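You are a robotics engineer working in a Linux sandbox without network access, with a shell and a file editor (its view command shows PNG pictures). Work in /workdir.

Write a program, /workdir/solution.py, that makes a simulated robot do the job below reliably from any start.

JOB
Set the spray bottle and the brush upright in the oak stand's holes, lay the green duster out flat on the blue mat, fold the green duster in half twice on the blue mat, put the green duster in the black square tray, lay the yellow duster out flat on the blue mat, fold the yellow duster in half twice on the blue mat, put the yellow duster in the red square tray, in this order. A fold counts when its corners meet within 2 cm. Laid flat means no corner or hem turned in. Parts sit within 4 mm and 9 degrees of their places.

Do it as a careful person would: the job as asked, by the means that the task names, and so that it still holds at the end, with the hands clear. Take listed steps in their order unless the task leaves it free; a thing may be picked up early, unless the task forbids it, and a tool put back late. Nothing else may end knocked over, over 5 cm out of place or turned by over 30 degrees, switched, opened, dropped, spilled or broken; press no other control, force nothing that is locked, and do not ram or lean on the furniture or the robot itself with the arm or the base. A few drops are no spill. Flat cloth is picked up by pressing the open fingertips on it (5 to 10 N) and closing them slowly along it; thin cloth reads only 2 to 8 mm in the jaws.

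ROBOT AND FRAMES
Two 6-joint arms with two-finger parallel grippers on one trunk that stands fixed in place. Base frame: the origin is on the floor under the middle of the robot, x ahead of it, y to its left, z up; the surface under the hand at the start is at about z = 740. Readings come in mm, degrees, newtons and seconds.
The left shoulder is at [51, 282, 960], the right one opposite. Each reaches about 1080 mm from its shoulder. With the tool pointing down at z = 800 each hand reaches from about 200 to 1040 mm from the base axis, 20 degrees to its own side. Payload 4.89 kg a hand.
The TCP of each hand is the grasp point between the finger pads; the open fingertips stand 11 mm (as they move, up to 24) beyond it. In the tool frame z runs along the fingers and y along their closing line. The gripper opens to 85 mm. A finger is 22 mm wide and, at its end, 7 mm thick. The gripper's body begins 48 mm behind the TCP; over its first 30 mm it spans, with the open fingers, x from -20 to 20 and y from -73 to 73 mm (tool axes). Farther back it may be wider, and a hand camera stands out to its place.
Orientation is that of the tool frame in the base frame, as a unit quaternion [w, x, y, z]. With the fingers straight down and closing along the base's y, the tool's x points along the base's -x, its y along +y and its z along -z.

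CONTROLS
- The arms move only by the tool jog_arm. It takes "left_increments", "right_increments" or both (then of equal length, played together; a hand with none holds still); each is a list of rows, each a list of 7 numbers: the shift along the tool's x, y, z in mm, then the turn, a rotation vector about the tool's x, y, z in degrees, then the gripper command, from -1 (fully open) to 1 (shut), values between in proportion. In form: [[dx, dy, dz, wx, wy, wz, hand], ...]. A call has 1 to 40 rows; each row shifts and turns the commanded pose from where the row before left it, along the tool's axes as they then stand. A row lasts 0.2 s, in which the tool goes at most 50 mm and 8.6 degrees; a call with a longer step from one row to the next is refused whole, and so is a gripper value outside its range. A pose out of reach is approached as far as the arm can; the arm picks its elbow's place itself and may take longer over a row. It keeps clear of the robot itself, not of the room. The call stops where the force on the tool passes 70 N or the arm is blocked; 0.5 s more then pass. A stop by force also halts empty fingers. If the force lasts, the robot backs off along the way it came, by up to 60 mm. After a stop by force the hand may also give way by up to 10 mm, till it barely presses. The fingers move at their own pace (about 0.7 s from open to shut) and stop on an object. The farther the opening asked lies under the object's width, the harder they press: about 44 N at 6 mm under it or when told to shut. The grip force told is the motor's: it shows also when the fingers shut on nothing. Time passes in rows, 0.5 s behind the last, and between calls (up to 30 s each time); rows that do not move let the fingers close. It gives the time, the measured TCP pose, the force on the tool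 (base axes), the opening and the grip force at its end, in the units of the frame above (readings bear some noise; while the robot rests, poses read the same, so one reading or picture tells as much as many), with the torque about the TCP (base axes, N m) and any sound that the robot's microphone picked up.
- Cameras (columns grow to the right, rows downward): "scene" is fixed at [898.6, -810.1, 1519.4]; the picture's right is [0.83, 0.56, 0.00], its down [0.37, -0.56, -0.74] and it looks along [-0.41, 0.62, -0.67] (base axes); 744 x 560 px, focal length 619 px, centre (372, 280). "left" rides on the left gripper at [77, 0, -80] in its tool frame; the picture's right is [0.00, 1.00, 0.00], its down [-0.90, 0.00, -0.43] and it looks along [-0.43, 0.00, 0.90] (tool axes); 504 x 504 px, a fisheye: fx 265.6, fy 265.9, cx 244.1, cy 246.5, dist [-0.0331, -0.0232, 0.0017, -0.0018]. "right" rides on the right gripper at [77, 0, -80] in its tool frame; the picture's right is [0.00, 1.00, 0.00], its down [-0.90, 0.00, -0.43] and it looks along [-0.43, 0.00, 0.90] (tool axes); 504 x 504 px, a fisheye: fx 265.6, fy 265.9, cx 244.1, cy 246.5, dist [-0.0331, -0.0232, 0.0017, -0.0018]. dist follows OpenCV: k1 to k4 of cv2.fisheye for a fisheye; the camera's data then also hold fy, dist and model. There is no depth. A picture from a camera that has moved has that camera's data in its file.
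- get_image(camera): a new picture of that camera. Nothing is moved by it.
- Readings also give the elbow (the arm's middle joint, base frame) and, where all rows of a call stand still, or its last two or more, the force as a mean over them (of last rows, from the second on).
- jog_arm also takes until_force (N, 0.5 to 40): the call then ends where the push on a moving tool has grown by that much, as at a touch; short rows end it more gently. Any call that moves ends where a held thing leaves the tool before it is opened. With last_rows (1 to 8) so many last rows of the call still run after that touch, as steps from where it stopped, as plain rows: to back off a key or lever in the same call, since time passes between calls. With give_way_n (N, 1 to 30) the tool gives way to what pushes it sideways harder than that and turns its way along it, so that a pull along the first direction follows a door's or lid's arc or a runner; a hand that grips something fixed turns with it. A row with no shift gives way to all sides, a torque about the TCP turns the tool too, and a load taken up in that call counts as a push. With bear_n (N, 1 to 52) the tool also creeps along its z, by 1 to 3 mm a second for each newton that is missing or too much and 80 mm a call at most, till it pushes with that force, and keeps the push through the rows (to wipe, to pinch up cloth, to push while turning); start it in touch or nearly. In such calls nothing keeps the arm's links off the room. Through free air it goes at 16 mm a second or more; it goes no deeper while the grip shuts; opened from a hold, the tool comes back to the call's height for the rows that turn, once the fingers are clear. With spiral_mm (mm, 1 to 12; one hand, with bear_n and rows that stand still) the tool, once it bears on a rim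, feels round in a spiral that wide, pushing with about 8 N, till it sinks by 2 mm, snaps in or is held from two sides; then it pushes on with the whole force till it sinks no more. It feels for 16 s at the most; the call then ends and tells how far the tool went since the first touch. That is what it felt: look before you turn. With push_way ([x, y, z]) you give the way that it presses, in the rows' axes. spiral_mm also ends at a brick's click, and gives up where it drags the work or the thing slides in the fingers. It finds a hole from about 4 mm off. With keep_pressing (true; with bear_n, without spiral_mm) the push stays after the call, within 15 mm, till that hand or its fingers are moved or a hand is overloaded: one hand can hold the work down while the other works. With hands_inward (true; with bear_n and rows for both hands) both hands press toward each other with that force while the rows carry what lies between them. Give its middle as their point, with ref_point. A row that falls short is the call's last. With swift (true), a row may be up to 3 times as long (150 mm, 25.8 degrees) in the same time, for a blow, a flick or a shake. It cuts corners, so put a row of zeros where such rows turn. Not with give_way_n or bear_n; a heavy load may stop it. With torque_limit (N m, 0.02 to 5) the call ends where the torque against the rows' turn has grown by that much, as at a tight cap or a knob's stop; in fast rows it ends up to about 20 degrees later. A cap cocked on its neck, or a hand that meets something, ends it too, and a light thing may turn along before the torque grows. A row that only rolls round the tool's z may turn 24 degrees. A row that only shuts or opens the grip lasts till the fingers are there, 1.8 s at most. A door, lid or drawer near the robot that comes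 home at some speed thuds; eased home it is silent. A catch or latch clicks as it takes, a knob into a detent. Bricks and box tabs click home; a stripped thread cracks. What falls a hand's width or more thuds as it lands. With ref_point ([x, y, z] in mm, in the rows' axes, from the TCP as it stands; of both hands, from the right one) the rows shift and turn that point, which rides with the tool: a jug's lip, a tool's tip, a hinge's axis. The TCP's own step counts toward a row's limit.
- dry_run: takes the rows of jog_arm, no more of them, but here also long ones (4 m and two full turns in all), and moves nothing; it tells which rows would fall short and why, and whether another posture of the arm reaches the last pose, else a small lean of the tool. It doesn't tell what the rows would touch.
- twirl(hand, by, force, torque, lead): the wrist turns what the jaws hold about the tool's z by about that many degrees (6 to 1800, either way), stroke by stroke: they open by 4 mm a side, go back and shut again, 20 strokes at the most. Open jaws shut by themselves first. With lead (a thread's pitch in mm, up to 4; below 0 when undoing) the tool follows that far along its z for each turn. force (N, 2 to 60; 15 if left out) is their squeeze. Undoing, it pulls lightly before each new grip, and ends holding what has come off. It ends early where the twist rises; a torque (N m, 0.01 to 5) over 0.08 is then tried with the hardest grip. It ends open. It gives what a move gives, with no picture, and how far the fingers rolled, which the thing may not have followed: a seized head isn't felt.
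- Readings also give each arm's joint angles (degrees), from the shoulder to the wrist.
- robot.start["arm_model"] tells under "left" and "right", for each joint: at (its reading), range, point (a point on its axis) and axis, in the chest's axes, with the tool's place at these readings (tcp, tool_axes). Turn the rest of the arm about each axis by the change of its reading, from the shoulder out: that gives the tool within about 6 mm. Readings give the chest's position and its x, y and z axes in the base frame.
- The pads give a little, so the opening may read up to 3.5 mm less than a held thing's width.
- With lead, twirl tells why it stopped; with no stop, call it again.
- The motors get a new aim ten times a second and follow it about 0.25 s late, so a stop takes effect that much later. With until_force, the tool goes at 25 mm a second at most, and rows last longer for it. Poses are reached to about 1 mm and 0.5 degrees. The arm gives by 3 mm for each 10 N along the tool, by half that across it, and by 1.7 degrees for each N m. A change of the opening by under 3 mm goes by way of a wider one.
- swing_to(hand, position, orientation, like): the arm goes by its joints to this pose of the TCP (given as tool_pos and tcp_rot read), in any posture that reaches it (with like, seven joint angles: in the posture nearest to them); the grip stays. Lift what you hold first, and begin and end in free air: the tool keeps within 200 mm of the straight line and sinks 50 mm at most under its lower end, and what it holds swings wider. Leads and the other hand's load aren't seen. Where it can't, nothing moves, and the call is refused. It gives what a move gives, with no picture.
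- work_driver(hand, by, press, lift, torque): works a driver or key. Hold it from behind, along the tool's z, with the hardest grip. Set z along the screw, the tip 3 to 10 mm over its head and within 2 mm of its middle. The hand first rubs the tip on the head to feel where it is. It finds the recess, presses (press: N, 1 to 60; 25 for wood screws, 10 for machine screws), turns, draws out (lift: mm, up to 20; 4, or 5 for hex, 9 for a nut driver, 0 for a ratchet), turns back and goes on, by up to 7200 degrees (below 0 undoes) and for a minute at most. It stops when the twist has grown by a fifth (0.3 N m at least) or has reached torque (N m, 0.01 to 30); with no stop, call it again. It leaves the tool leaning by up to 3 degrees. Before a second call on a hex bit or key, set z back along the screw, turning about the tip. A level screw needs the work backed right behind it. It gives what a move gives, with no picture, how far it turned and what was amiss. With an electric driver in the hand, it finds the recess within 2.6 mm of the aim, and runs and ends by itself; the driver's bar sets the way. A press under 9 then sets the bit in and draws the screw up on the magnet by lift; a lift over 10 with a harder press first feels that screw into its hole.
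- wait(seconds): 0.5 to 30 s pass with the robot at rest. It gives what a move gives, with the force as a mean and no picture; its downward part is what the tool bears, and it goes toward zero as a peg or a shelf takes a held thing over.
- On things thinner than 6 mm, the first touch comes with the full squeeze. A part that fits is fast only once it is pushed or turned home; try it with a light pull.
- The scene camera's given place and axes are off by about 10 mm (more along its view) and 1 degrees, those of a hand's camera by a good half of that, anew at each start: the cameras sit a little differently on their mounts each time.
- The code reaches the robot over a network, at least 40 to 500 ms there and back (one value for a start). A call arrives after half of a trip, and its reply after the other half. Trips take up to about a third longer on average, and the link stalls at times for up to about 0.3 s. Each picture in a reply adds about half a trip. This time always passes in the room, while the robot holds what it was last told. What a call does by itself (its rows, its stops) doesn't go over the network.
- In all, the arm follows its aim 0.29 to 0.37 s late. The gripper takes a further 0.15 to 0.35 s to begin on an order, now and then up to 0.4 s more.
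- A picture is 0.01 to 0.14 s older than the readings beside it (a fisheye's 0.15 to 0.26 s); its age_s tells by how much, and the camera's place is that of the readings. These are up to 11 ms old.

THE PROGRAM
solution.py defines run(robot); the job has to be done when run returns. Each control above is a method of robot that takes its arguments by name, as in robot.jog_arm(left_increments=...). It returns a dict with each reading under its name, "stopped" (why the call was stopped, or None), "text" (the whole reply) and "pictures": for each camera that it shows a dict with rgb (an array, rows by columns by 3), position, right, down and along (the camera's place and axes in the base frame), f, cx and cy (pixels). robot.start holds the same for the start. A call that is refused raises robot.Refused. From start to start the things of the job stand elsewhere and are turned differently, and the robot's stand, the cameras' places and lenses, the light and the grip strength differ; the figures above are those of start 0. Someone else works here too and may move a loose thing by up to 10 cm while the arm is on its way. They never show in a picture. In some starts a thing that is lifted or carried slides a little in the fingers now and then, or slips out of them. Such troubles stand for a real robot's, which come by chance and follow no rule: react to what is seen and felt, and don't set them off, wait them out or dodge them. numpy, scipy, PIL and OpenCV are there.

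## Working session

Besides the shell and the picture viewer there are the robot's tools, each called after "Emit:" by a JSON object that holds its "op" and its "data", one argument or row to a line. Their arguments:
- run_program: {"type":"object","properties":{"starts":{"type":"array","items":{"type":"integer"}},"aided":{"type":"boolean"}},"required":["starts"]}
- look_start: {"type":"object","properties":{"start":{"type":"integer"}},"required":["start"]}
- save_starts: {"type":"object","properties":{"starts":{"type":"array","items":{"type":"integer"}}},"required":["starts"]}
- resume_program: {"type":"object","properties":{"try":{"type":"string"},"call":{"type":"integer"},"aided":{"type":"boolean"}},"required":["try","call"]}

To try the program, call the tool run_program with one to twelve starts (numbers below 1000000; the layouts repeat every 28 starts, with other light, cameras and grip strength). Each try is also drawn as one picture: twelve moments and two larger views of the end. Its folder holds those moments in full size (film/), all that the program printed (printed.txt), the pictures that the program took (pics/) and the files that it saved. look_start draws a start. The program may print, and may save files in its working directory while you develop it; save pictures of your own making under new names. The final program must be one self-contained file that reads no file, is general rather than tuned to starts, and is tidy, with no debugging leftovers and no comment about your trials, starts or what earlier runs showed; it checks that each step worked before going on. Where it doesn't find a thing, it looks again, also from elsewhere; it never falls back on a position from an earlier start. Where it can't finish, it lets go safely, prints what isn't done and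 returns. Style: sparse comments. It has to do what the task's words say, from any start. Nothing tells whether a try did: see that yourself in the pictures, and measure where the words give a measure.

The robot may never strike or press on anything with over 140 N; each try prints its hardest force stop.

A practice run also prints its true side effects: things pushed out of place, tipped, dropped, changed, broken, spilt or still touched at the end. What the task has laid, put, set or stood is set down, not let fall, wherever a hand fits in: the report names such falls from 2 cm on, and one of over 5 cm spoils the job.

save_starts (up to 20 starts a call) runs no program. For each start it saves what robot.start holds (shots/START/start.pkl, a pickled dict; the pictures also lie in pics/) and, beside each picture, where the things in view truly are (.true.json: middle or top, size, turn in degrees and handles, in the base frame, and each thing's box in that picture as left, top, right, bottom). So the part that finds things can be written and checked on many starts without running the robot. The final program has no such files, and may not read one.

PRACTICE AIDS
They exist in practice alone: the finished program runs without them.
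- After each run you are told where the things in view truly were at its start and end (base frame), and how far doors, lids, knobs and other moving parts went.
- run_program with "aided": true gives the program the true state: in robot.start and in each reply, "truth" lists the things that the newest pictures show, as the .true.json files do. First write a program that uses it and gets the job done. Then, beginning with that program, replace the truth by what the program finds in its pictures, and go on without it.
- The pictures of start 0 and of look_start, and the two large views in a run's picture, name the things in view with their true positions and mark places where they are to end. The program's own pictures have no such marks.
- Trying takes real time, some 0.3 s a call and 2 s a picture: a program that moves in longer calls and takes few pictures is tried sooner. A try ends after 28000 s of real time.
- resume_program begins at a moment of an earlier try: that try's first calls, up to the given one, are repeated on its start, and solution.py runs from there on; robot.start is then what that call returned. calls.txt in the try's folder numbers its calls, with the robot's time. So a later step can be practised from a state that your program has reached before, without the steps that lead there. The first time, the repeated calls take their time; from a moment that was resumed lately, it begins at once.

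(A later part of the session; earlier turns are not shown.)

View /workdir/v/m.png

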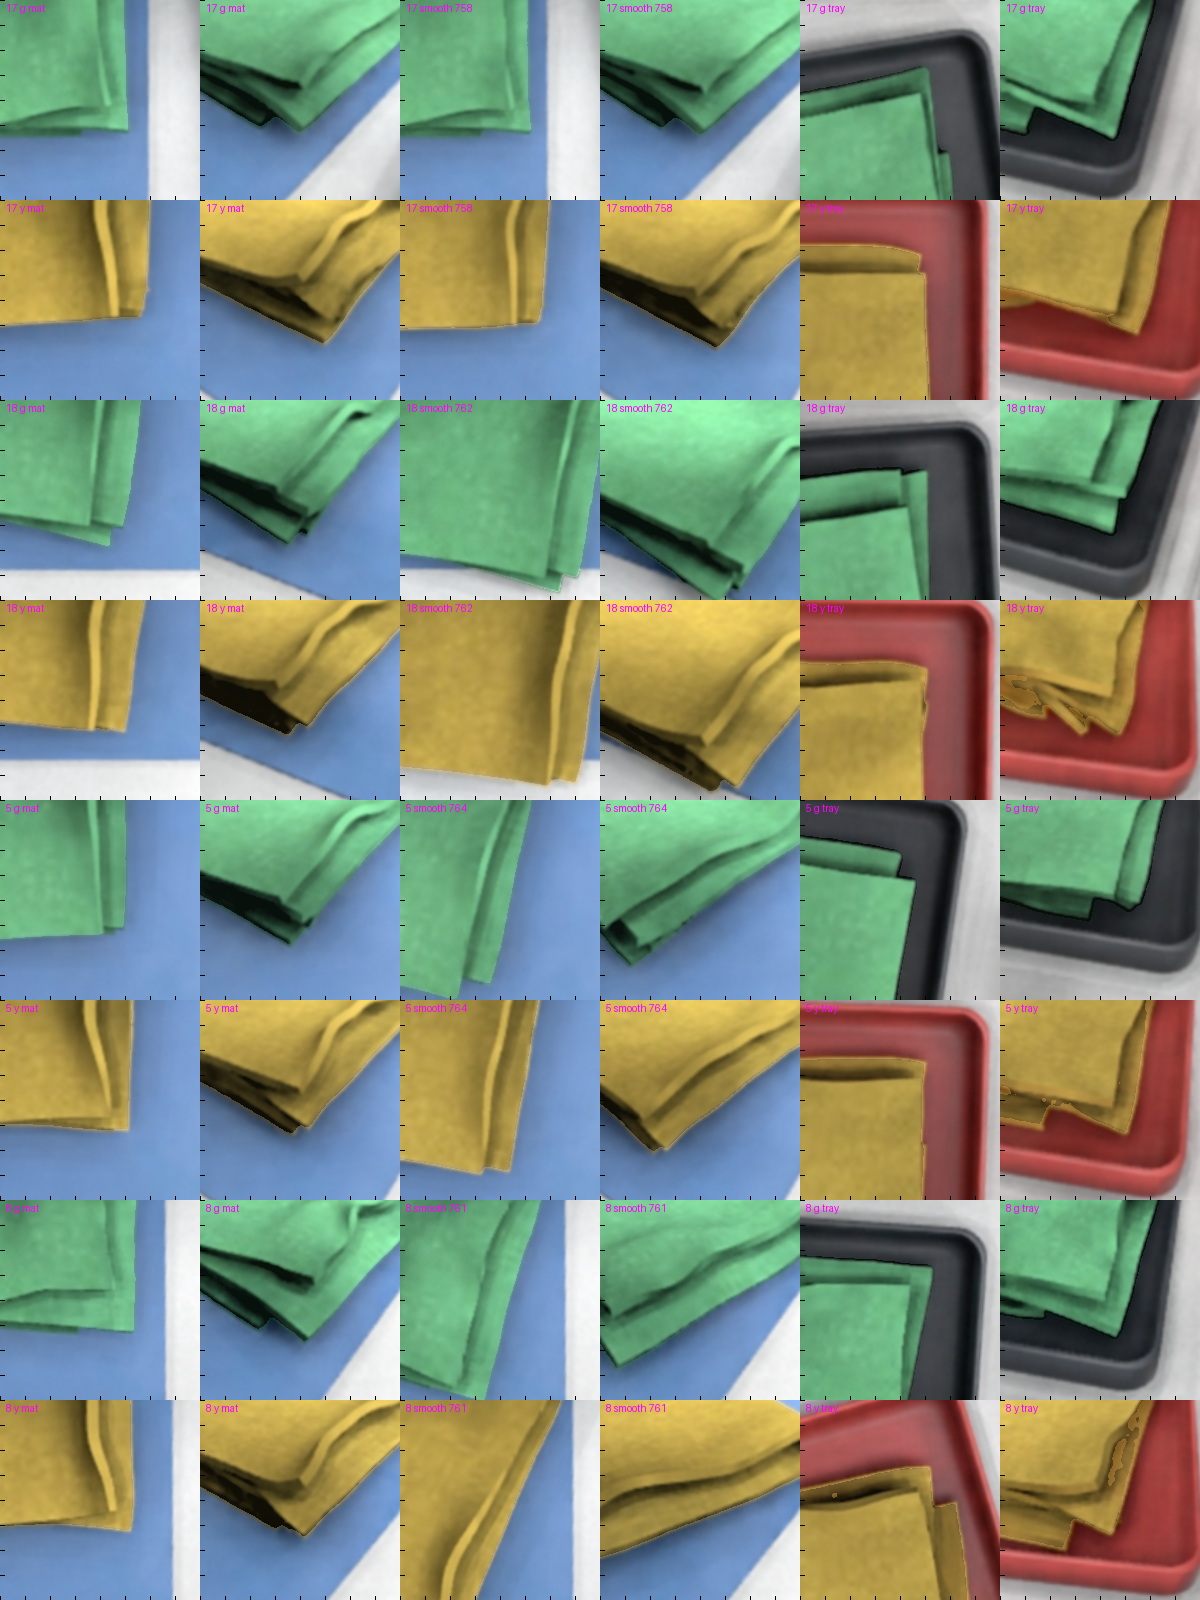

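```bash
cd /workdir/dev; ls; cat mk.sh; wc -l p*.py m_*.py dbg.py; cat par.py; cat p1_base.py
```

```text
cal.pkl
cam.py
cl.sh
colstat.py
cor.py
dbg.py
e1.py
e2.py
e3.py
e4.py
e5.py
e6.py
e7.py
f2v.py
held.py
lay.py
lg.sh
m_all.py
m_cloth.py
m_f1.py
m_f2.py
m_it.py
m_items.py
m_loop.py
m_sp.py
m_x.py
m_x1.py
mk.sh
mont.py
obl.py
old2_p5.py
old3_p5.py
old_p4.py
old_p5.py
p1_base.py
p2_vision.py
p3_motion.py
p4_items.py
p5_cloth.py
p6_run.py
par.py
raw.py
seq.py
sheets.py
shots.py
t_br.py
t_br2.py
t_br3.py
t_br4.py
t_cal.py
t_find.py
t_ortho.py
t_route.py
top.py
xlib.py
cd /workdir/dev; cat p1_base.py par.py p2_vision.py p3_motion.py p4_items.py p5_cloth.py p6_run.py dbg.py $1 > ../solution.py; python3 -c "exec(open(\"../solution.py\").read())"; date
  106 p1_base.py
  308 p2_vision.py
  105 p3_motion.py
  293 p4_items.py
  402 p5_cloth.py
   34 p6_run.py
    8 par.py
    2 m_all.py
   39 m_cloth.py
   36 m_f1.py
   17 m_f2.py
    2 m_it.py
   13 m_items.py
   21 m_loop.py
   14 m_sp.py
    4 m_x.py
   26 m_x1.py
   76 dbg.py
 1506 total

P = dict(w=36, d=26, side=0, w1=30, d1=19.5, in1=30, short1=19, skew1=1, bias=6, arc1=102.5, tilt1=30, gap=30, span1=130.5, gain1=1.0, tol1=2,
         in2=55, w2=38, d2=27, t2=10, f2=9, least2=4, shut2=0, short2=8, pull2=0, z2=770, arc2=94.5, tilt2=25, span2=142, gain2=0.6, tol2=3,
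         k2=1.5, w3=60, d3=45, t3=0, f3=7, back3=8, gap3=32, lean3=0, press3=4, f4=4,
         lay3=((115, 876), (110, 836), (60, 795), (25, 768), (0, 759)))

P.update(edge=0, shut3=0)

"""Seats the spray bottle and the brush, then lays out, folds and stows both dusters."""
from functools import lru_cache

import cv2
import numpy as np
from scipy.optimize import least_squares
from scipy.spatial.transform import Rotation

TABLE, MAT, HOLE_FLOOR, TRAY_RIM, STAND_TOP = 740.0, 742.0, 748.0, 760.0, 772.0
ITEMS = {  # sizes are radii; "hole" is the hole's place along the stand
    "spray bottle": dict(colour="teal", height=100.0, top=99.0, crown=9.0, body=16.0, grip=66.0, hole=24.0, bore=17.3),
    "brush": dict(colour="brown", height=81.0, top=78.0, crown=14.0, body=14.5, grip=57.0, hole=-28.0, bore=13.3),
}
TRAYS = {"green": "black", "yellow": "red"}
HANDS = ("left", "right")
SIDE = {"left": 1, "right": -1}
LENS = np.array([77.0, 0.0, -80.0])
PARK = {"left": np.array([430.0, 400.0, 1000.0]), "right": np.array([400.0, -520.0, 1000.0])}
STRETCH = 798.0
WALL = 600.0  # the side wall, from the mat's middle
UP = np.array([0.0, 0.0, 1.0])


class Unfinished(Exception):
    pass


# ---------------------------------------------------------------- geometry

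def unit(v):
    v = np.asarray(v, float)
    return v / (np.linalg.norm(v) + 1e-12)


def dist(a, b):
    return float(np.linalg.norm(np.subtract(a, b)))


def heading(v):
    return float(np.degrees(np.arctan2(v[1], v[0])))


def toward(a):
    return np.array([np.cos(np.radians(a)), np.sin(np.radians(a))])


def perp(v):
    return np.array([-v[1], v[0]])


def wrap(a, period=360):
    return (a + period / 2) % period - period / 2


def at(xy, z):
    return np.array([xy[0], xy[1], z], float)


def turn(v):
    return Rotation.from_rotvec(np.asarray(v, float), degrees=True).as_matrix()


def rotvec(R):
    return Rotation.from_matrix(R).as_rotvec(degrees=True)


def down(yaw=0.0):
    return turn([0, 0, yaw]) @ np.diag([-1.0, 1.0, -1.0])


def lean(R, way, angle):
    """Tilts the fingers toward a level direction."""
    return turn(np.array([way[1], -way[0], 0.0]) * angle) @ R


def tip(width):
    """How far the fingertips stand beyond the TCP."""
    return float(np.interp(width, [0, 20, 35, 50, 70, 85], [24, 23.7, 22.5, 20.3, 16, 11]))


@lru_cache
def gripper_parts(width, margin=0):
    """Points over the pads, links, body, camera and rear box, in the tool's frame."""
    def block(x, y, z):
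        axes = [np.linspace(min(a) - margin, max(a) + margin, 4) for a in (x, y, z)]
        return np.stack(np.meshgrid(*axes), -1).reshape(-1, 3)

    w, end = width / 2, tip(width)
    parts = [block((-11, 11), (s * w, s * (w + 12)), (end - 38, end)) for s in (1, -1)]
    parts += [block((-18, 18), (s * w, s * (w + 28)), (-48, end - 38)) for s in (1, -1)]
    return parts + [block((-20, 20), (-73, 73), (-78, -48)), block((55, 100), (-22, 22), (-110, -70)),
                    block((-75, 40), (-40, 40), (-130, -85))]


def posture(hand, p, R):
    """The arm's stretch (817 is straight) and the place of its first wrist joint."""
    s = SIDE[hand]
    base = np.array([60.0, 420.0 * s, 960.0])
    centre = p - 242 * R[:, 2]
    d = centre - base
    a = np.arctan2(d[1], d[0]) + s * np.arcsin(min(1.0, 133.5 / np.hypot(d[0], d[1])))
    ahead, across = np.array([np.cos(a), np.sin(a), 0]), np.array([-np.sin(a), np.cos(a), 0])
    wrist = centre - 100 * unit(np.cross(R[:, 2], across)) + s * 127 * across
    return float(np.hypot((wrist - base) @ ahead, wrist[2] - base[2])), wrist
```

```bash
cd /workdir/dev; cat p2_vision.py
```

```text
# ------------------------------------------------------------------ vision

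COLOURS = {  # hue from, hue to, least saturation, least value
    "blue": (203, 232, 0.30, 0.25), "green": (105, 168, 0.22, 0.08), "yellow": (36.5, 62, 0.42, 0.12),
    "red": (345, 372, 0.42, 0.15), "oak": (18, 38, 0.27, 0.15), "teal": (172, 203, 0.27, 0.20),
}


class View:
    """One hand-camera picture with its pose, corrected for the camera's seat on its mount."""

    def __init__(self, pic, mount, tint=None):
        self.pic = pic
        self.place(mount)
        rgb = cv2.GaussianBlur(pic["rgb"].astype(np.float32), (0, 0), 0.7)
        rows, cols = np.indices(rgb.shape[:2])
        self.clear = (np.hypot(cols - pic["cx"], rows - pic["cy"]) < 250)
        if tint is None:
            low = rgb.min(2)
            tint = np.median(rgb[low >= np.percentile(low, 92)], 0)
        self.tint = tint / tint.mean()
        rgb /= self.tint
        self.rgb = (rgb / np.percentile(rgb.min(2), 96)).astype(np.float32)

    def place(self, mount):
        axes = np.column_stack([self.pic[k] for k in ("right", "down", "along")])
        self.pos = np.asarray(self.pic["position"], float) + axes @ mount[:3]
        self.axes = axes @ turn(mount[3:])

    def hide(self, p, R, width):
        """Marks the gripper's own image as unseen."""
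        hidden = np.zeros(self.clear.shape, np.uint8)
        for part in gripper_parts(width, 3)[:5]:
            hull = cv2.convexHull(np.int32(self.pixel(p + part @ R.T)))
            cv2.fillConvexPoly(hidden, hull, 1)
        self.clear &= hidden == 0

    def bend(self, a):
        k = self.pic["dist"]
        return a * (1 + a**2 * (k[0] + a**2 * (k[1] + a**2 * (k[2] + a**2 * k[3]))))

    def pixel(self, points):
        c = (np.asarray(points, float) - self.pos) @ self.axes
        r = np.hypot(c[..., 0], c[..., 1]) + 1e-9
        k = self.bend(np.minimum(np.arctan2(r, c[..., 2]), 1.4)) / r
        p = self.pic
        return np.stack([p["cx"] + p["f"] * k * c[..., 0], p["cy"] + p["fy"] * k * c[..., 1]], -1)

    def rays(self, uv):
        """Directions in the camera's own axes."""
        p, uv = self.pic, np.asarray(uv, float)
        x, y = (uv[..., 0] - p["cx"]) / p["f"], (uv[..., 1] - p["cy"]) / p["fy"]
        r = np.hypot(x, y) + 1e-9
        angles = np.linspace(0, 1.4, 400)
        a = np.interp(r, self.bend(angles), angles)
        return np.stack([np.sin(a) * x / r, np.sin(a) * y / r, np.cos(a)], -1)

    def hit(self, rays, z):
        d = rays @ self.axes.T
        return self.pos[:2] + d[..., :2] * ((z - self.pos[2]) / np.minimum(d[..., 2], -1e-3))[..., None]

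    def sample(self, points, image=None):
        uv = self.pixel(points).astype(np.float32)
        flat = uv.reshape(-1, uv.shape[-2], 2)
        out = cv2.remap(self.rgb if image is None else image, flat[..., 0], flat[..., 1], cv2.INTER_LINEAR)
        return out.reshape(uv.shape[:-1] + out.shape[2:])


def hsv(rgb):
    return np.moveaxis(cv2.cvtColor(np.ascontiguousarray(rgb, np.float32), cv2.COLOR_RGB2HSV), -1, 0)


def coloured(rgb, name):
    h, s, v = hsv(rgb)
    if name == "black":
        return (v > 0.02) & (v < 0.55) & ((s < 0.25) | (v < 0.2))
    if name == "brown":
        return (h > 5) & (h < 42) & (s > 0.13) & (s < 0.36) & (v > 0.15) & (v < 0.62)
    if name == "dull":
        return (rgb[..., 0] > rgb[..., 2] - 0.01) & (s < 0.36) & (v > 0.15) & (v < 0.58)
    h0, h1, s0, v0 = COLOURS[name]
    return ((h - h0) % 360 < h1 - h0) & (s > s0) & (v > v0)


def disc(r):
    return cv2.getStructuringElement(cv2.MORPH_ELLIPSE, (2 * int(r) + 1,) * 2)


def tidy(mask, gaps=1, specks=1):
    m = cv2.morphologyEx(mask.astype(np.uint8), cv2.MORPH_CLOSE, disc(gaps))
    return cv2.morphologyEx(m, cv2.MORPH_OPEN, disc(specks))


def outlines(mask):
    """Outer contours as (column, row) arrays, the largest first."""
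    found = cv2.findContours(mask.astype(np.uint8), cv2.RETR_EXTERNAL, cv2.CHAIN_APPROX_NONE)[0]
    return [c[:, 0] for c in sorted(found, key=cv2.contourArea, reverse=True)]


def mat_rim(view):
    """Rays to the mat's edge, where it borders on the bare table."""
    rgb = cv2.resize(view.rgb, None, fx=2, fy=2, interpolation=cv2.INTER_LINEAR)
    _, s, v = hsv(rgb)
    blue = tidy(coloured(rgb, "blue"), 2, 4) > 0
    if blue.sum() < 20000:
        return np.zeros((0, 3))
    edge = tidy((cv2.dilate(blue.astype(np.uint8), disc(4)) > 0) & (s > 0.55 * np.median(s[blue])), 1, 1)
    other = (v < 0.45) | ((s > 0.3) & ~coloured(rgb, "blue"))
    other = cv2.dilate(tidy(other, 1, 2), disc(10))
    c = outlines(edge)[0][::4]
    c = c[(other[c[:, 1], c[:, 0]] == 0) & (c.min(1) > 8) & (c.max(1) < len(rgb) - 8)]
    uv = (c - 0.5) / 2
    return view.rays(uv[view.clear[uv[:, 1].astype(int), uv[:, 0].astype(int)]])


def calibrate(views):
    """Fits both cameras' mounts and the mat's rectangle to the mat's edges in all views."""
    rims = [(h, v, mat_rim(v)) for h in HANDS for v in views[h]]
    rims = [r for r in rims if len(r[2]) > 60]
    if any(sum(h == g for g, _, _ in rims) < 2 for h in HANDS):
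        return None
    (x, y), size, yaw = cv2.minAreaRect(np.float32(np.vstack([v.hit(r, MAT) for _, v, r in rims])))
    if abs(wrap(yaw, 180)) > 45:
        size = size[::-1]

    def misfit(q):
        u = toward(q[14])
        out = [q[:12] / np.tile([6, 6, 6, 0.7, 0.7, 0.7], 2)]
        for h, v, rays in rims:
            v.place(q[:6] if h == "left" else q[6:12])
            p = v.hit(rays, MAT)
            d = p - q[12:14]
            off = np.maximum(abs(d @ u) - q[15], abs(d @ perp(u)) - q[16])
            height = v.pos[2] - MAT
            out.append(off * 150 * height / (height**2 + ((p - v.pos[:2])**2).sum(1)))
        return np.concatenate(out)

    q = np.r_[np.zeros(12), x, y, wrap(yaw, 90), np.divide(size, 2) - 6]
    for scale in (3.0, 0.4):
        fit = least_squares(misfit, q, loss="soft_l1", f_scale=scale, max_nfev=25)
        q = fit.x
    misfit(q)
    if np.median(abs(fit.fun)) > 0.5:
        return None
    return {"left": q[:6], "right": q[6:12]}, q[12:14], q[15:17], np.median(abs(fit.fun))


class Chart:
    """A view redrawn as a plan of one level: columns run along x, rows along y."""

    def __init__(self, view, centre, reach, z, step=1.0):
        self.step, self.origin = step, np.asarray(centre[:2], float) - reach
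        marks = np.arange(0, 2 * reach + step, step)
        self.xy = self.origin + np.stack(np.meshgrid(marks, marks), -1)
        points = np.dstack([self.xy, np.full(self.xy.shape[:2], z)])
        self.seen = view.sample(points, view.clear.astype(np.float32)) > 0.99
        self.rgb = view.sample(points) * self.seen[..., None]

    def place(self, cells):
        return self.origin + np.asarray(cells) * self.step

    def mask(self, name):
        return coloured(self.rgb, name)

    def shapes(self, mask):
        return [self.place(c) for c in outlines(mask)]


def box_distance(p, a, b):
    return np.maximum(abs(p[..., 0]) - a, abs(p[..., 1]) - b)


def stand_distance(p):
    d = box_distance(p, 55, 30)
    for item in ITEMS.values():
        d = np.maximum(d, item["bore"] - np.hypot(p[..., 0] - item["hole"], p[..., 1]))
    return d


def local(points, centre, yaw):
    u = toward(yaw)
    return (points - centre) @ np.column_stack([u, perp(u)])


def match(chart, mask, shape, reach, period):
    """Centre, yaw and score of a flat shape, given by its signed distance, in a mask."""
    k = int(round(2.5 / chart.step))
    small = cv2.blur(np.float32(mask) - 0.5 * chart.seen, (k, k))[::k, ::k] * 2
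    n = int(reach / (k * chart.step))
    marks = np.arange(-n, n + 1) * k * chart.step
    grid = np.stack(np.meshgrid(marks, marks), -1)
    small = np.pad(small, n).astype(np.float32)
    best = (-1e9,)
    for yaw in np.arange(0, period, 5.0):
        d = shape(local(grid, 0, yaw))
        pattern = np.float32(np.clip(-d / 2, -1, 1) * (d < 12))
        _, score, _, cell = cv2.minMaxLoc(cv2.matchTemplate(small, pattern, cv2.TM_CCORR) / abs(pattern).sum())
        best = max(best, (score, yaw, cell))
    score, yaw, cell = best
    q = np.r_[chart.place(np.multiply(cell, k)), yaw, 0]
    if score > 0.3:
        cells = np.vstack(cv2.findContours(np.uint8(mask), cv2.RETR_LIST, cv2.CHAIN_APPROX_NONE)[0])[:, 0]
        inside = cv2.erode(np.uint8(chart.seen), disc(2), borderValue=0)[cells[:, 1], cells[:, 0]] > 0
        edge = chart.place(cells[inside])
        for near in (5.0, 2.5):
            edge = edge[abs(shape(local(edge, q[:2], q[2]))) < near]
            if len(edge) < 40:
                return q[:2], q[2], 0.0
            q = least_squares(lambda q: shape(local(edge, q[:2], q[2])) - q[3], q, loss="cauchy", f_scale=near / 5).x
    return q[:2], q[2], score


def find_stand(view, near, reach):
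    chart = Chart(view, near, reach, STAND_TOP, 0.5 if reach < 200 else 1.25)
    oak = tidy(chart.mask("oak"), 1, 2) > 0
    if oak.sum() * chart.step**2 < 1200:
        return None
    warmth = chart.rgb[..., 0] - chart.rgb[..., 2]
    face = tidy(oak & (warmth > 0.68 * np.percentile(warmth[oak], 70)), 1, 1)
    centre, yaw, score = match(chart, face, stand_distance, 76, 360)
    return (centre, yaw) if score > 0.45 else None


def find_tray(view, colour, near, reach, behind=None):
    chart = Chart(view, near, reach, TRAY_RIM, 1.25)
    if behind:
        chart.seen &= cv2.dilate(tidy(chart.mask(behind), 2, 2), disc(3)) == 0
    mask = (tidy(chart.mask(colour), 3, 3) > 0) & chart.seen
    centre, yaw, score = match(chart, mask, lambda p: box_distance(p, 85, 85), 135, 90)
    return (centre, wrap(yaw, 90)) if score > (0.4 if behind else 0.78) else None


def find_tops(view, item, near, reach, z):
    """Places of an upright item's round top, supposed at height z, the likeliest first."""
    r = item["crown"]
    chart = Chart(view, near, reach, z, 0.4 if reach < 100 else 1.0)
    mask = tidy(chart.mask(item["colour"]), 1, 0.55 * r / chart.step)
    if item["colour"] == "brown":
        mask |= cv2.dilate(mask, disc(3 / chart.step)) & chart.mask("dull")
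    found = []
    for rim in chart.shapes(mask):
        size = cv2.contourArea(np.float32(rim)) / (np.pi * r * r)
        if not 0.55 < size < 3.2:
            continue
        away = rim.mean(0) - view.pos[:2]
        slant = np.linalg.norm(away) / (view.pos[2] - z)
        away = unit(away)
        c = rim.mean(0) + away * (((rim - rim.mean(0)) @ away).max() - r)
        arc = rim[(rim - c) @ away > (-0.1 * r if slant > 0.1 else -3 * r)]
        fit = least_squares(lambda q: np.r_[np.linalg.norm(arc - q[:2], axis=1) - q[2], 3 * (q[2] - r)],
                            np.r_[c, r], loss="soft_l1", f_scale=0.5)
        flaw = np.mean(abs(fit.fun)) + abs(fit.x[2] - r) / 2
        if flaw < 1.6:
            found.append((flaw, fit.x[:2]))
    return [c for _, c in sorted(found, key=lambda f: f[0])]


class Sheet:
    """A duster's outline; its corners run near right, far right, far left, near left."""

    def __init__(self, rim, whole):
        self.rim, self.whole = rim, whole
        m = cv2.moments(np.float32(rim))
        self.area, self.centre = m["m00"], np.array([m["m10"], m["m01"]]) / m["m00"]
        middle, size, yaw = cv2.minAreaRect(np.float32(rim))
        self.middle = np.array(middle)
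        self.size = np.array(size if abs(wrap(yaw, 180)) <= 45 else size[::-1])
        self.yaw = wrap(yaw, 90)
        flat = local(rim, self.middle, self.yaw)
        diagonals = np.array([[-1, -1], [1, -1], [1, 1], [-1, 1]])
        scores = flat @ diagonals.T
        self.corners = np.array([rim[s > s.max() - 0.8].mean(0) for s in scores.T])
        self.near = [rim[s > s.max() - 1.5].mean(0) for s in (flat @ [-2.5, -1], flat @ [-2.5, 1])]
        self.sides = np.linalg.norm(np.roll(self.corners, -1, 0) - self.corners, axis=1)
        a, b, c, d = self.corners
        self.shear = (b + c - a - d) @ unit(d - a + c - b) / 2
        quad = np.float32(self.corners)
        self.dent = max(cv2.pointPolygonTest(quad, tuple(map(float, p)), True) for p in rim[::4])
        self.blunt = max(np.ptp(flat[s > s.max() - 11] @ unit(perp(d))) for s, d in zip(scores.T, diagonals))

    def hem(self, near, inward):
        """Where a finger coming that way meets the outline near a point."""
        d = self.rim - near
        met = (d @ inward)[(abs(d @ perp(inward)) < 10) & (abs(d @ inward) < 45)]
        return near + inward * (np.median(met) if len(met) else 0), inward

    def point(self, away_from):
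        """The outline's farthest point from a place, and the way from there into the cloth."""
        p = self.rim[np.argmax(np.linalg.norm(self.rim - away_from, axis=1))]
        return p, unit(self.rim[np.linalg.norm(self.rim - p, axis=1) < 40].mean(0) - p)

    def has_left(self, view, colour, p, z):
        """Tells whether a close view shows the outline round a point somewhere else."""
        chart = Chart(view, p, 50, z)
        known = cv2.fillPoly(np.zeros(chart.seen.shape, np.uint8), [np.int32(self.rim - chart.origin)], 1)
        return cv2.erode(np.uint8((known != tidy(chart.mask(colour), 2, 2)) & chart.seen), disc(8)).sum() > 60


def find_sheet(view, colour, near, reach, z):
    chart = Chart(view, near, reach, z)
    mask = tidy(chart.mask(colour), 2, 2)
    found = outlines(mask)
    if not found or cv2.contourArea(found[0]) < 4000:
        return None
    seen = cv2.erode(np.uint8(chart.seen), disc(2), borderValue=0)
    return Sheet(chart.place(found[0]), bool(seen[found[0][:, 1], found[0][:, 0]].all()))
```

```bash
cd /workdir/dev; cat p3_motion.py; cat p6_run.py; cat dbg.py; cat m_all.py m_x.py m_it.py
```

```text
# ------------------------------------------------------------------ motion

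class Blocked(Exception):
    pass


def way(p=None, R=None, width=None, rows=1):
    """A waypoint; None keeps what the hand has."""
    return p, R, width, rows


def within(hand, p, R, limit=STRETCH):
    """The nearest place toward the shoulder that the arm reaches."""
    p = np.array(p, float)
    while posture(hand, p, R)[0] > limit:
        p -= 2 * unit(p - 242 * R[:, 2] - [60, 420 * SIDE[hand], 960]) * [1, 1, 0.3]
    return p


class Arms:
    """Keeps each hand's commanded pose and turns waypoints into rows."""

    def __init__(self, robot):
        self.robot, self.state = robot, dict(robot.start)
        self.aim = {h: (*self.pose(h), 85.0) for h in HANDS}
        self.mount = {h: np.zeros(6) for h in HANDS}
        self.tint = {h: None for h in HANDS}

    def pose(self, hand):
        w, x, y, z = self.state[hand + "_tcp_rot"]
        return np.array(self.state[hand + "_tool_pos"], float), Rotation.from_quat([x, y, z, w]).as_matrix()

    def width(self, hand):
        return self.state[hand + "_grip_width"]

    def move(self, plans, step=48.0, **options):
        """Plays equally long lists of waypoints together; tells whether the call was stopped."""
        rows = {h: [] for h in plans}
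        for ways in zip(*plans.values()):
            legs, n = {}, 1
            for h, (p, R, w, least) in zip(plans, ways):
                p0, R0, w0 = self.aim[h]
                R, w = R0 if R is None else R, w0 if w is None else w
                p = p0 if p is None else within(h, p, R, STRETCH + 12)
                self.aim[h] = p, R, w
                legs[h] = (p - p0, R0, rotvec(R0.T @ R), w0, w)
                n = max(n, least, int(np.ceil(max(dist(p, p0) / step, np.linalg.norm(legs[h][2]) / 8.4))))
            for h, (shift, R0, spin, w0, w) in legs.items():
                for i in range(n):
                    grip = np.clip(1 - 2 * (w0 + (w - w0) * (i + 1) / n) / 85, -1, 1)
                    rows[h].append(np.r_[shift @ R0 @ turn(spin * i / n) / n, spin / n, grip].tolist())
        stopped = None
        for first in range(0, len(rows[h]), 40):
            reply = self.robot.jog_arm(**{h + "_increments": r[first:first + 40] for h, r in rows.items()}, **options)
            self.state.update(reply)
            stopped = reply["stopped"]
            if stopped:
                break
        for h in plans:
            (p, R), (p0, R0, w) = self.pose(h), self.aim[h]
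            if not stopped and not options and dist(p, p0) > 30:
                stopped = f"the {h} hand fell short"
            strayed = np.linalg.norm(rotvec(R.T @ R0)) > (2 if options else 0.7)
            self.aim[h] = (p if stopped or options else p + np.clip(p0 - p, -2, 2), R if strayed else R0, w)
        if stopped and not options:
            raise Blocked(stopped)
        return stopped

    def go(self, hand, p=None, R=None, width=None, rows=1, **options):
        return self.move({hand: [way(p, R, width, rows)]}, **options)

    def settle(self, goals):
        """Trims the hands' level positions to a fraction of a millimetre."""
        for _ in range(4):
            misses = {h: at(p[:2] - self.pose(h)[0][:2], 0) for h, p in goals.items()}
            plans = {h: [way(self.aim[h][0] + m), way()] for h, m in misses.items() if np.linalg.norm(m) > 0.45}
            if not plans:
                break
            self.move(plans)

    def look(self, hand):
        reply = self.robot.get_image(camera=hand)
        self.state.update(reply)
        view = View(reply["pictures"][hand], self.mount[hand], self.tint[hand])
        view.hide(*self.pose(hand), min(self.width(hand), 85))
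        return view

    def look_from(self, hand, lens, yaw=0.0, pitch=0.0, width=None):
        """Takes a picture with the lens at that place, or as near to it as the arm reaches."""
        R = lean(down(yaw), toward(yaw), pitch)
        self.move({hand: [way(within(hand, lens - R @ LENS, R), R, width), way(rows=2)]})
        return self.look(hand)

    def rise(self, hands, z):
        low = [h for h in hands if self.aim[h][0][2] < z - 5]
        if low:
            self.move({h: [way(at(self.aim[h][0], z))] for h in low})

    def park(self, *hands):
        away = [h for h in hands if dist(self.aim[h][0], PARK[h]) > 20]
        self.rise(away, 890)
        if away:
            self.move({h: [way(PARK[h], down(), 85)] for h in away})


# ----------------------------------------------------------------- the job

def withdraw(arms):
    """Sets down whatever a hand still holds, and takes both hands clear."""
    for hand in HANDS:
        try:
            if arms.aim[hand][2] + 1.5 < arms.width(hand):
                arms.go(hand, at(arms.aim[hand][0], TABLE + 26), step=5, until_force=4)
                arms.go(hand, width=min(arms.width(hand) + 20, 85), rows=4)
            arms.park(hand)
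        except (Blocked, arms.robot.Refused) as trouble:
            print(f"The {hand} hand could not be taken clear: {trouble}")


def run(robot):
    robot = Spy(robot); setup(robot)  #D
    arms = Arms(robot)
    to_do = [f"set the {name} in the stand" for name in ITEMS]
    to_do += [f"lay out and fold the {colour} duster and put it in the {tray} tray" for colour, tray in TRAYS.items()]
    try:
        bench = Bench(arms)
        seating = Seating(arms, bench)
        for name in ITEMS:
            if P.get('skip'): break  #D
            seating.seat(name)
            to_do.pop(0)
        for colour in TRAYS:
            if P.get('items'): break  #D
            Duster(arms, bench, colour).finish()
            to_do.pop(0)
    except (Unfinished, Blocked, robot.Refused) as trouble:
        log('FAIL', trouble)  #D
        print(f"Stopped: {trouble}. Not done: {'; '.join(to_do)}.")
    withdraw(arms)

# ---- development hooks
import pickle, json, sys
np.set_printoptions(precision=1, suppress=True, linewidth=200)
LOG = []; TRUTH = {}
def log(*a):
    LOG.append(' '.join(str(x) for x in a)); open('log.txt', 'a').write(LOG[-1] + '\n')
class Spy:
    def __init__(s, r): s.r = r; s.start = r.start; s.Refused = r.Refused; s.n = 0; s.note(r.start)
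    def note(s, r):
        tr = r.get('truth')
        if tr:
            for t in (tr['things'] if isinstance(tr, dict) else tr): TRUTH[t['name']] = t
    def where(s):
        f = sys._getframe(2); o = []
        while f and len(o) < 4 and f.f_code.co_name != 'run':
            if f.f_code.co_name not in ('move', 'moved', 'go', 'look', 'looked', '<genexpr>'): o.append(f'{f.f_code.co_name}:{f.f_lineno}')
            f = f.f_back
        return '<'.join(o)
    def jog_arm(s, **k):
        s.n += 1; r = s.r.jog_arm(**k); o = {a: b for a, b in k.items() if 'increments' not in a}
        log(f'#{s.n} t={r["t"]}', s.where(), o or '', *[f'| {h[0]} {r[h+"_tool_pos"]} F{r[h+"_ft_force"]} w{r[h+"_grip_width"]}' for h in HANDS if h + '_increments' in k], (r['stopped'] or '')[:90],
            ' ~ ' + r['text'][:300].replace('\n', ' / ') if 'spiral_mm' in k else '', *['SOUND ' + l for l in r['text'].split('\n') if 'sound' in l.lower() or 'heard' in l.lower()])
        return r
    def wait(s, **k):
        s.n += 1; return s.r.wait(**k)
    def get_image(s, camera):
        s.n += 1; r = s.r.get_image(camera=camera); s.note(r); log(f"#{s.n} PIC", camera, s.where()); return r
_look = Arms.look
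def looked(self, hand):
    v = _look(self, hand)
    pic = {k: x for k, x in v.pic.items() if k != 'rgb'}
    pickle.dump(dict(pic=pic, mount=self.mount[hand], tint=self.tint[hand], pose=self.pose(hand), w=self.width(hand), truth=dict(TRUTH), hand=hand, where=self.robot.where()), open(f'v{self.robot.n:03d}.pkl', 'wb'))
    return v
Arms.look = looked
def tr(n):
    t = TRUTH.get(n)
    return t and {k: t[k] for k in ('centre', 'top', 'yaw', 'tilt', 'foot_top_z', 'corners', 'top_z') if k in t}

_move = Arms.move
def moved(self, plans, step=48.0, **o):
    last = {}
    for h, ws in plans.items():
        p = self.aim[h][0]
        for w in ws: p = p if w[0] is None else np.asarray(w[0], float)
        last[h] = p
    r = _move(self, plans, step, **o)
    if not o: open('err.txt', 'a').write(''.join(f'{self.robot.n} {h[0]} {self.pose(h)[0] - last[h]} {rotvec(self.pose(h)[1] @ self.aim[h][1].T)}\n' for h in plans))
    return r
Arms.move = moved

def note(tag, colour, s=None):
    t = TRUTH.get(colour + ' duster', {})
    log('NOTE', tag, colour, *([] if s is None else ['c', s.corners.round().astype(int).tolist(), 'sides', s.sides, 'size', s.size, 'area', int(s.area), 'dent %.1f blunt %.0f shear %.0f' % (s.dent, s.blunt, s.shear)]), t.get('top_z'))
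def peek(arms, hand, xy, yaw, tag, z=755, back=105, high=95):
    """oblique close-up of xy, the camera looking along yaw"""
    lens = at(xy - toward(yaw) * back, z + high + 45)
    arms.rise([hand], 870)
    v = arms.look_from(hand, lens, yaw, 0, 85); log('PEEK', tag, arms.robot.n, xy, yaw)

KEYS = {0: [498, 258, 1070], 1: [687, 356, 1018], 2: [520, 210, 1025], 3: [602, 321, 1046], 4: [530, 182, 1063], 5: [543, 139, 1068], 6: [684, 311, 1006], 7: [608, 314, 1041], 8: [527, 190, 1035], 9: [531, 179, 1083], 10: [614, 211, 1086], 11: [610, 207, 1018], 12: [613, 237, 1084], 13: [536, 166, 1078], 14: [526, 193, 1077], 15: [588, 254, 1006], 16: [703, 371, 1052], 17: [550, 238, 1028], 18: [520, 210, 1075], 19: [596, 175, 993], 20: [572, 211, 1006], 21: [650, 272, 1075], 22: [574, 274, 1075], 23: [536, 163, 996], 24: [504, 246, 1064], 25: [625, 281, 1020], 26: [582, 212, 1088], 27: [654, 349, 1090]}
def which(robot): return min(KEYS, key=lambda i: dist(KEYS[i], robot.start['left_tool_pos']))
def both(arms, tag):
    for h in HANDS: arms.look(h); log('SHOT', tag, h)

SHOTS = []
def shot(arms, hands, tag):
    if SHOTS:
        for h in hands: arms.look(h); log('SHOT', tag, h, arms.width(h))

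def above(arms, xy, tag, yaw=0):
    arms.rise(['right'], 870); arms.look_from('right', at(xy, 900), 0, 0, 85)
    log('TOP', tag, json.dumps([np.round(xy).tolist()]))
    if P.get('oblique'):
        d = toward(yaw + 35)
        arms.look_from('right', at(xy - d * 105, 868), yaw + 35, 10, 85); log('OBL', tag, json.dumps([np.round(xy).tolist()]))

def setup(robot): pass

def setup(robot):
    P.update(skip=1, once=1, oblique=1, edge=1, t3=12, f3=8, stroke=((70, 18), (15, 16)))
    P.update({5: dict(zs=764), 8: dict(zs=761, bias=9), 17: dict(zs=758, stroke=((48, 16), (46, 15)), bias=9), 18: dict(zs=762, stroke=((50, 35), (35, 8)), edge=1)}[which(robot)])

def setup(robot): P.update(items=1)
```

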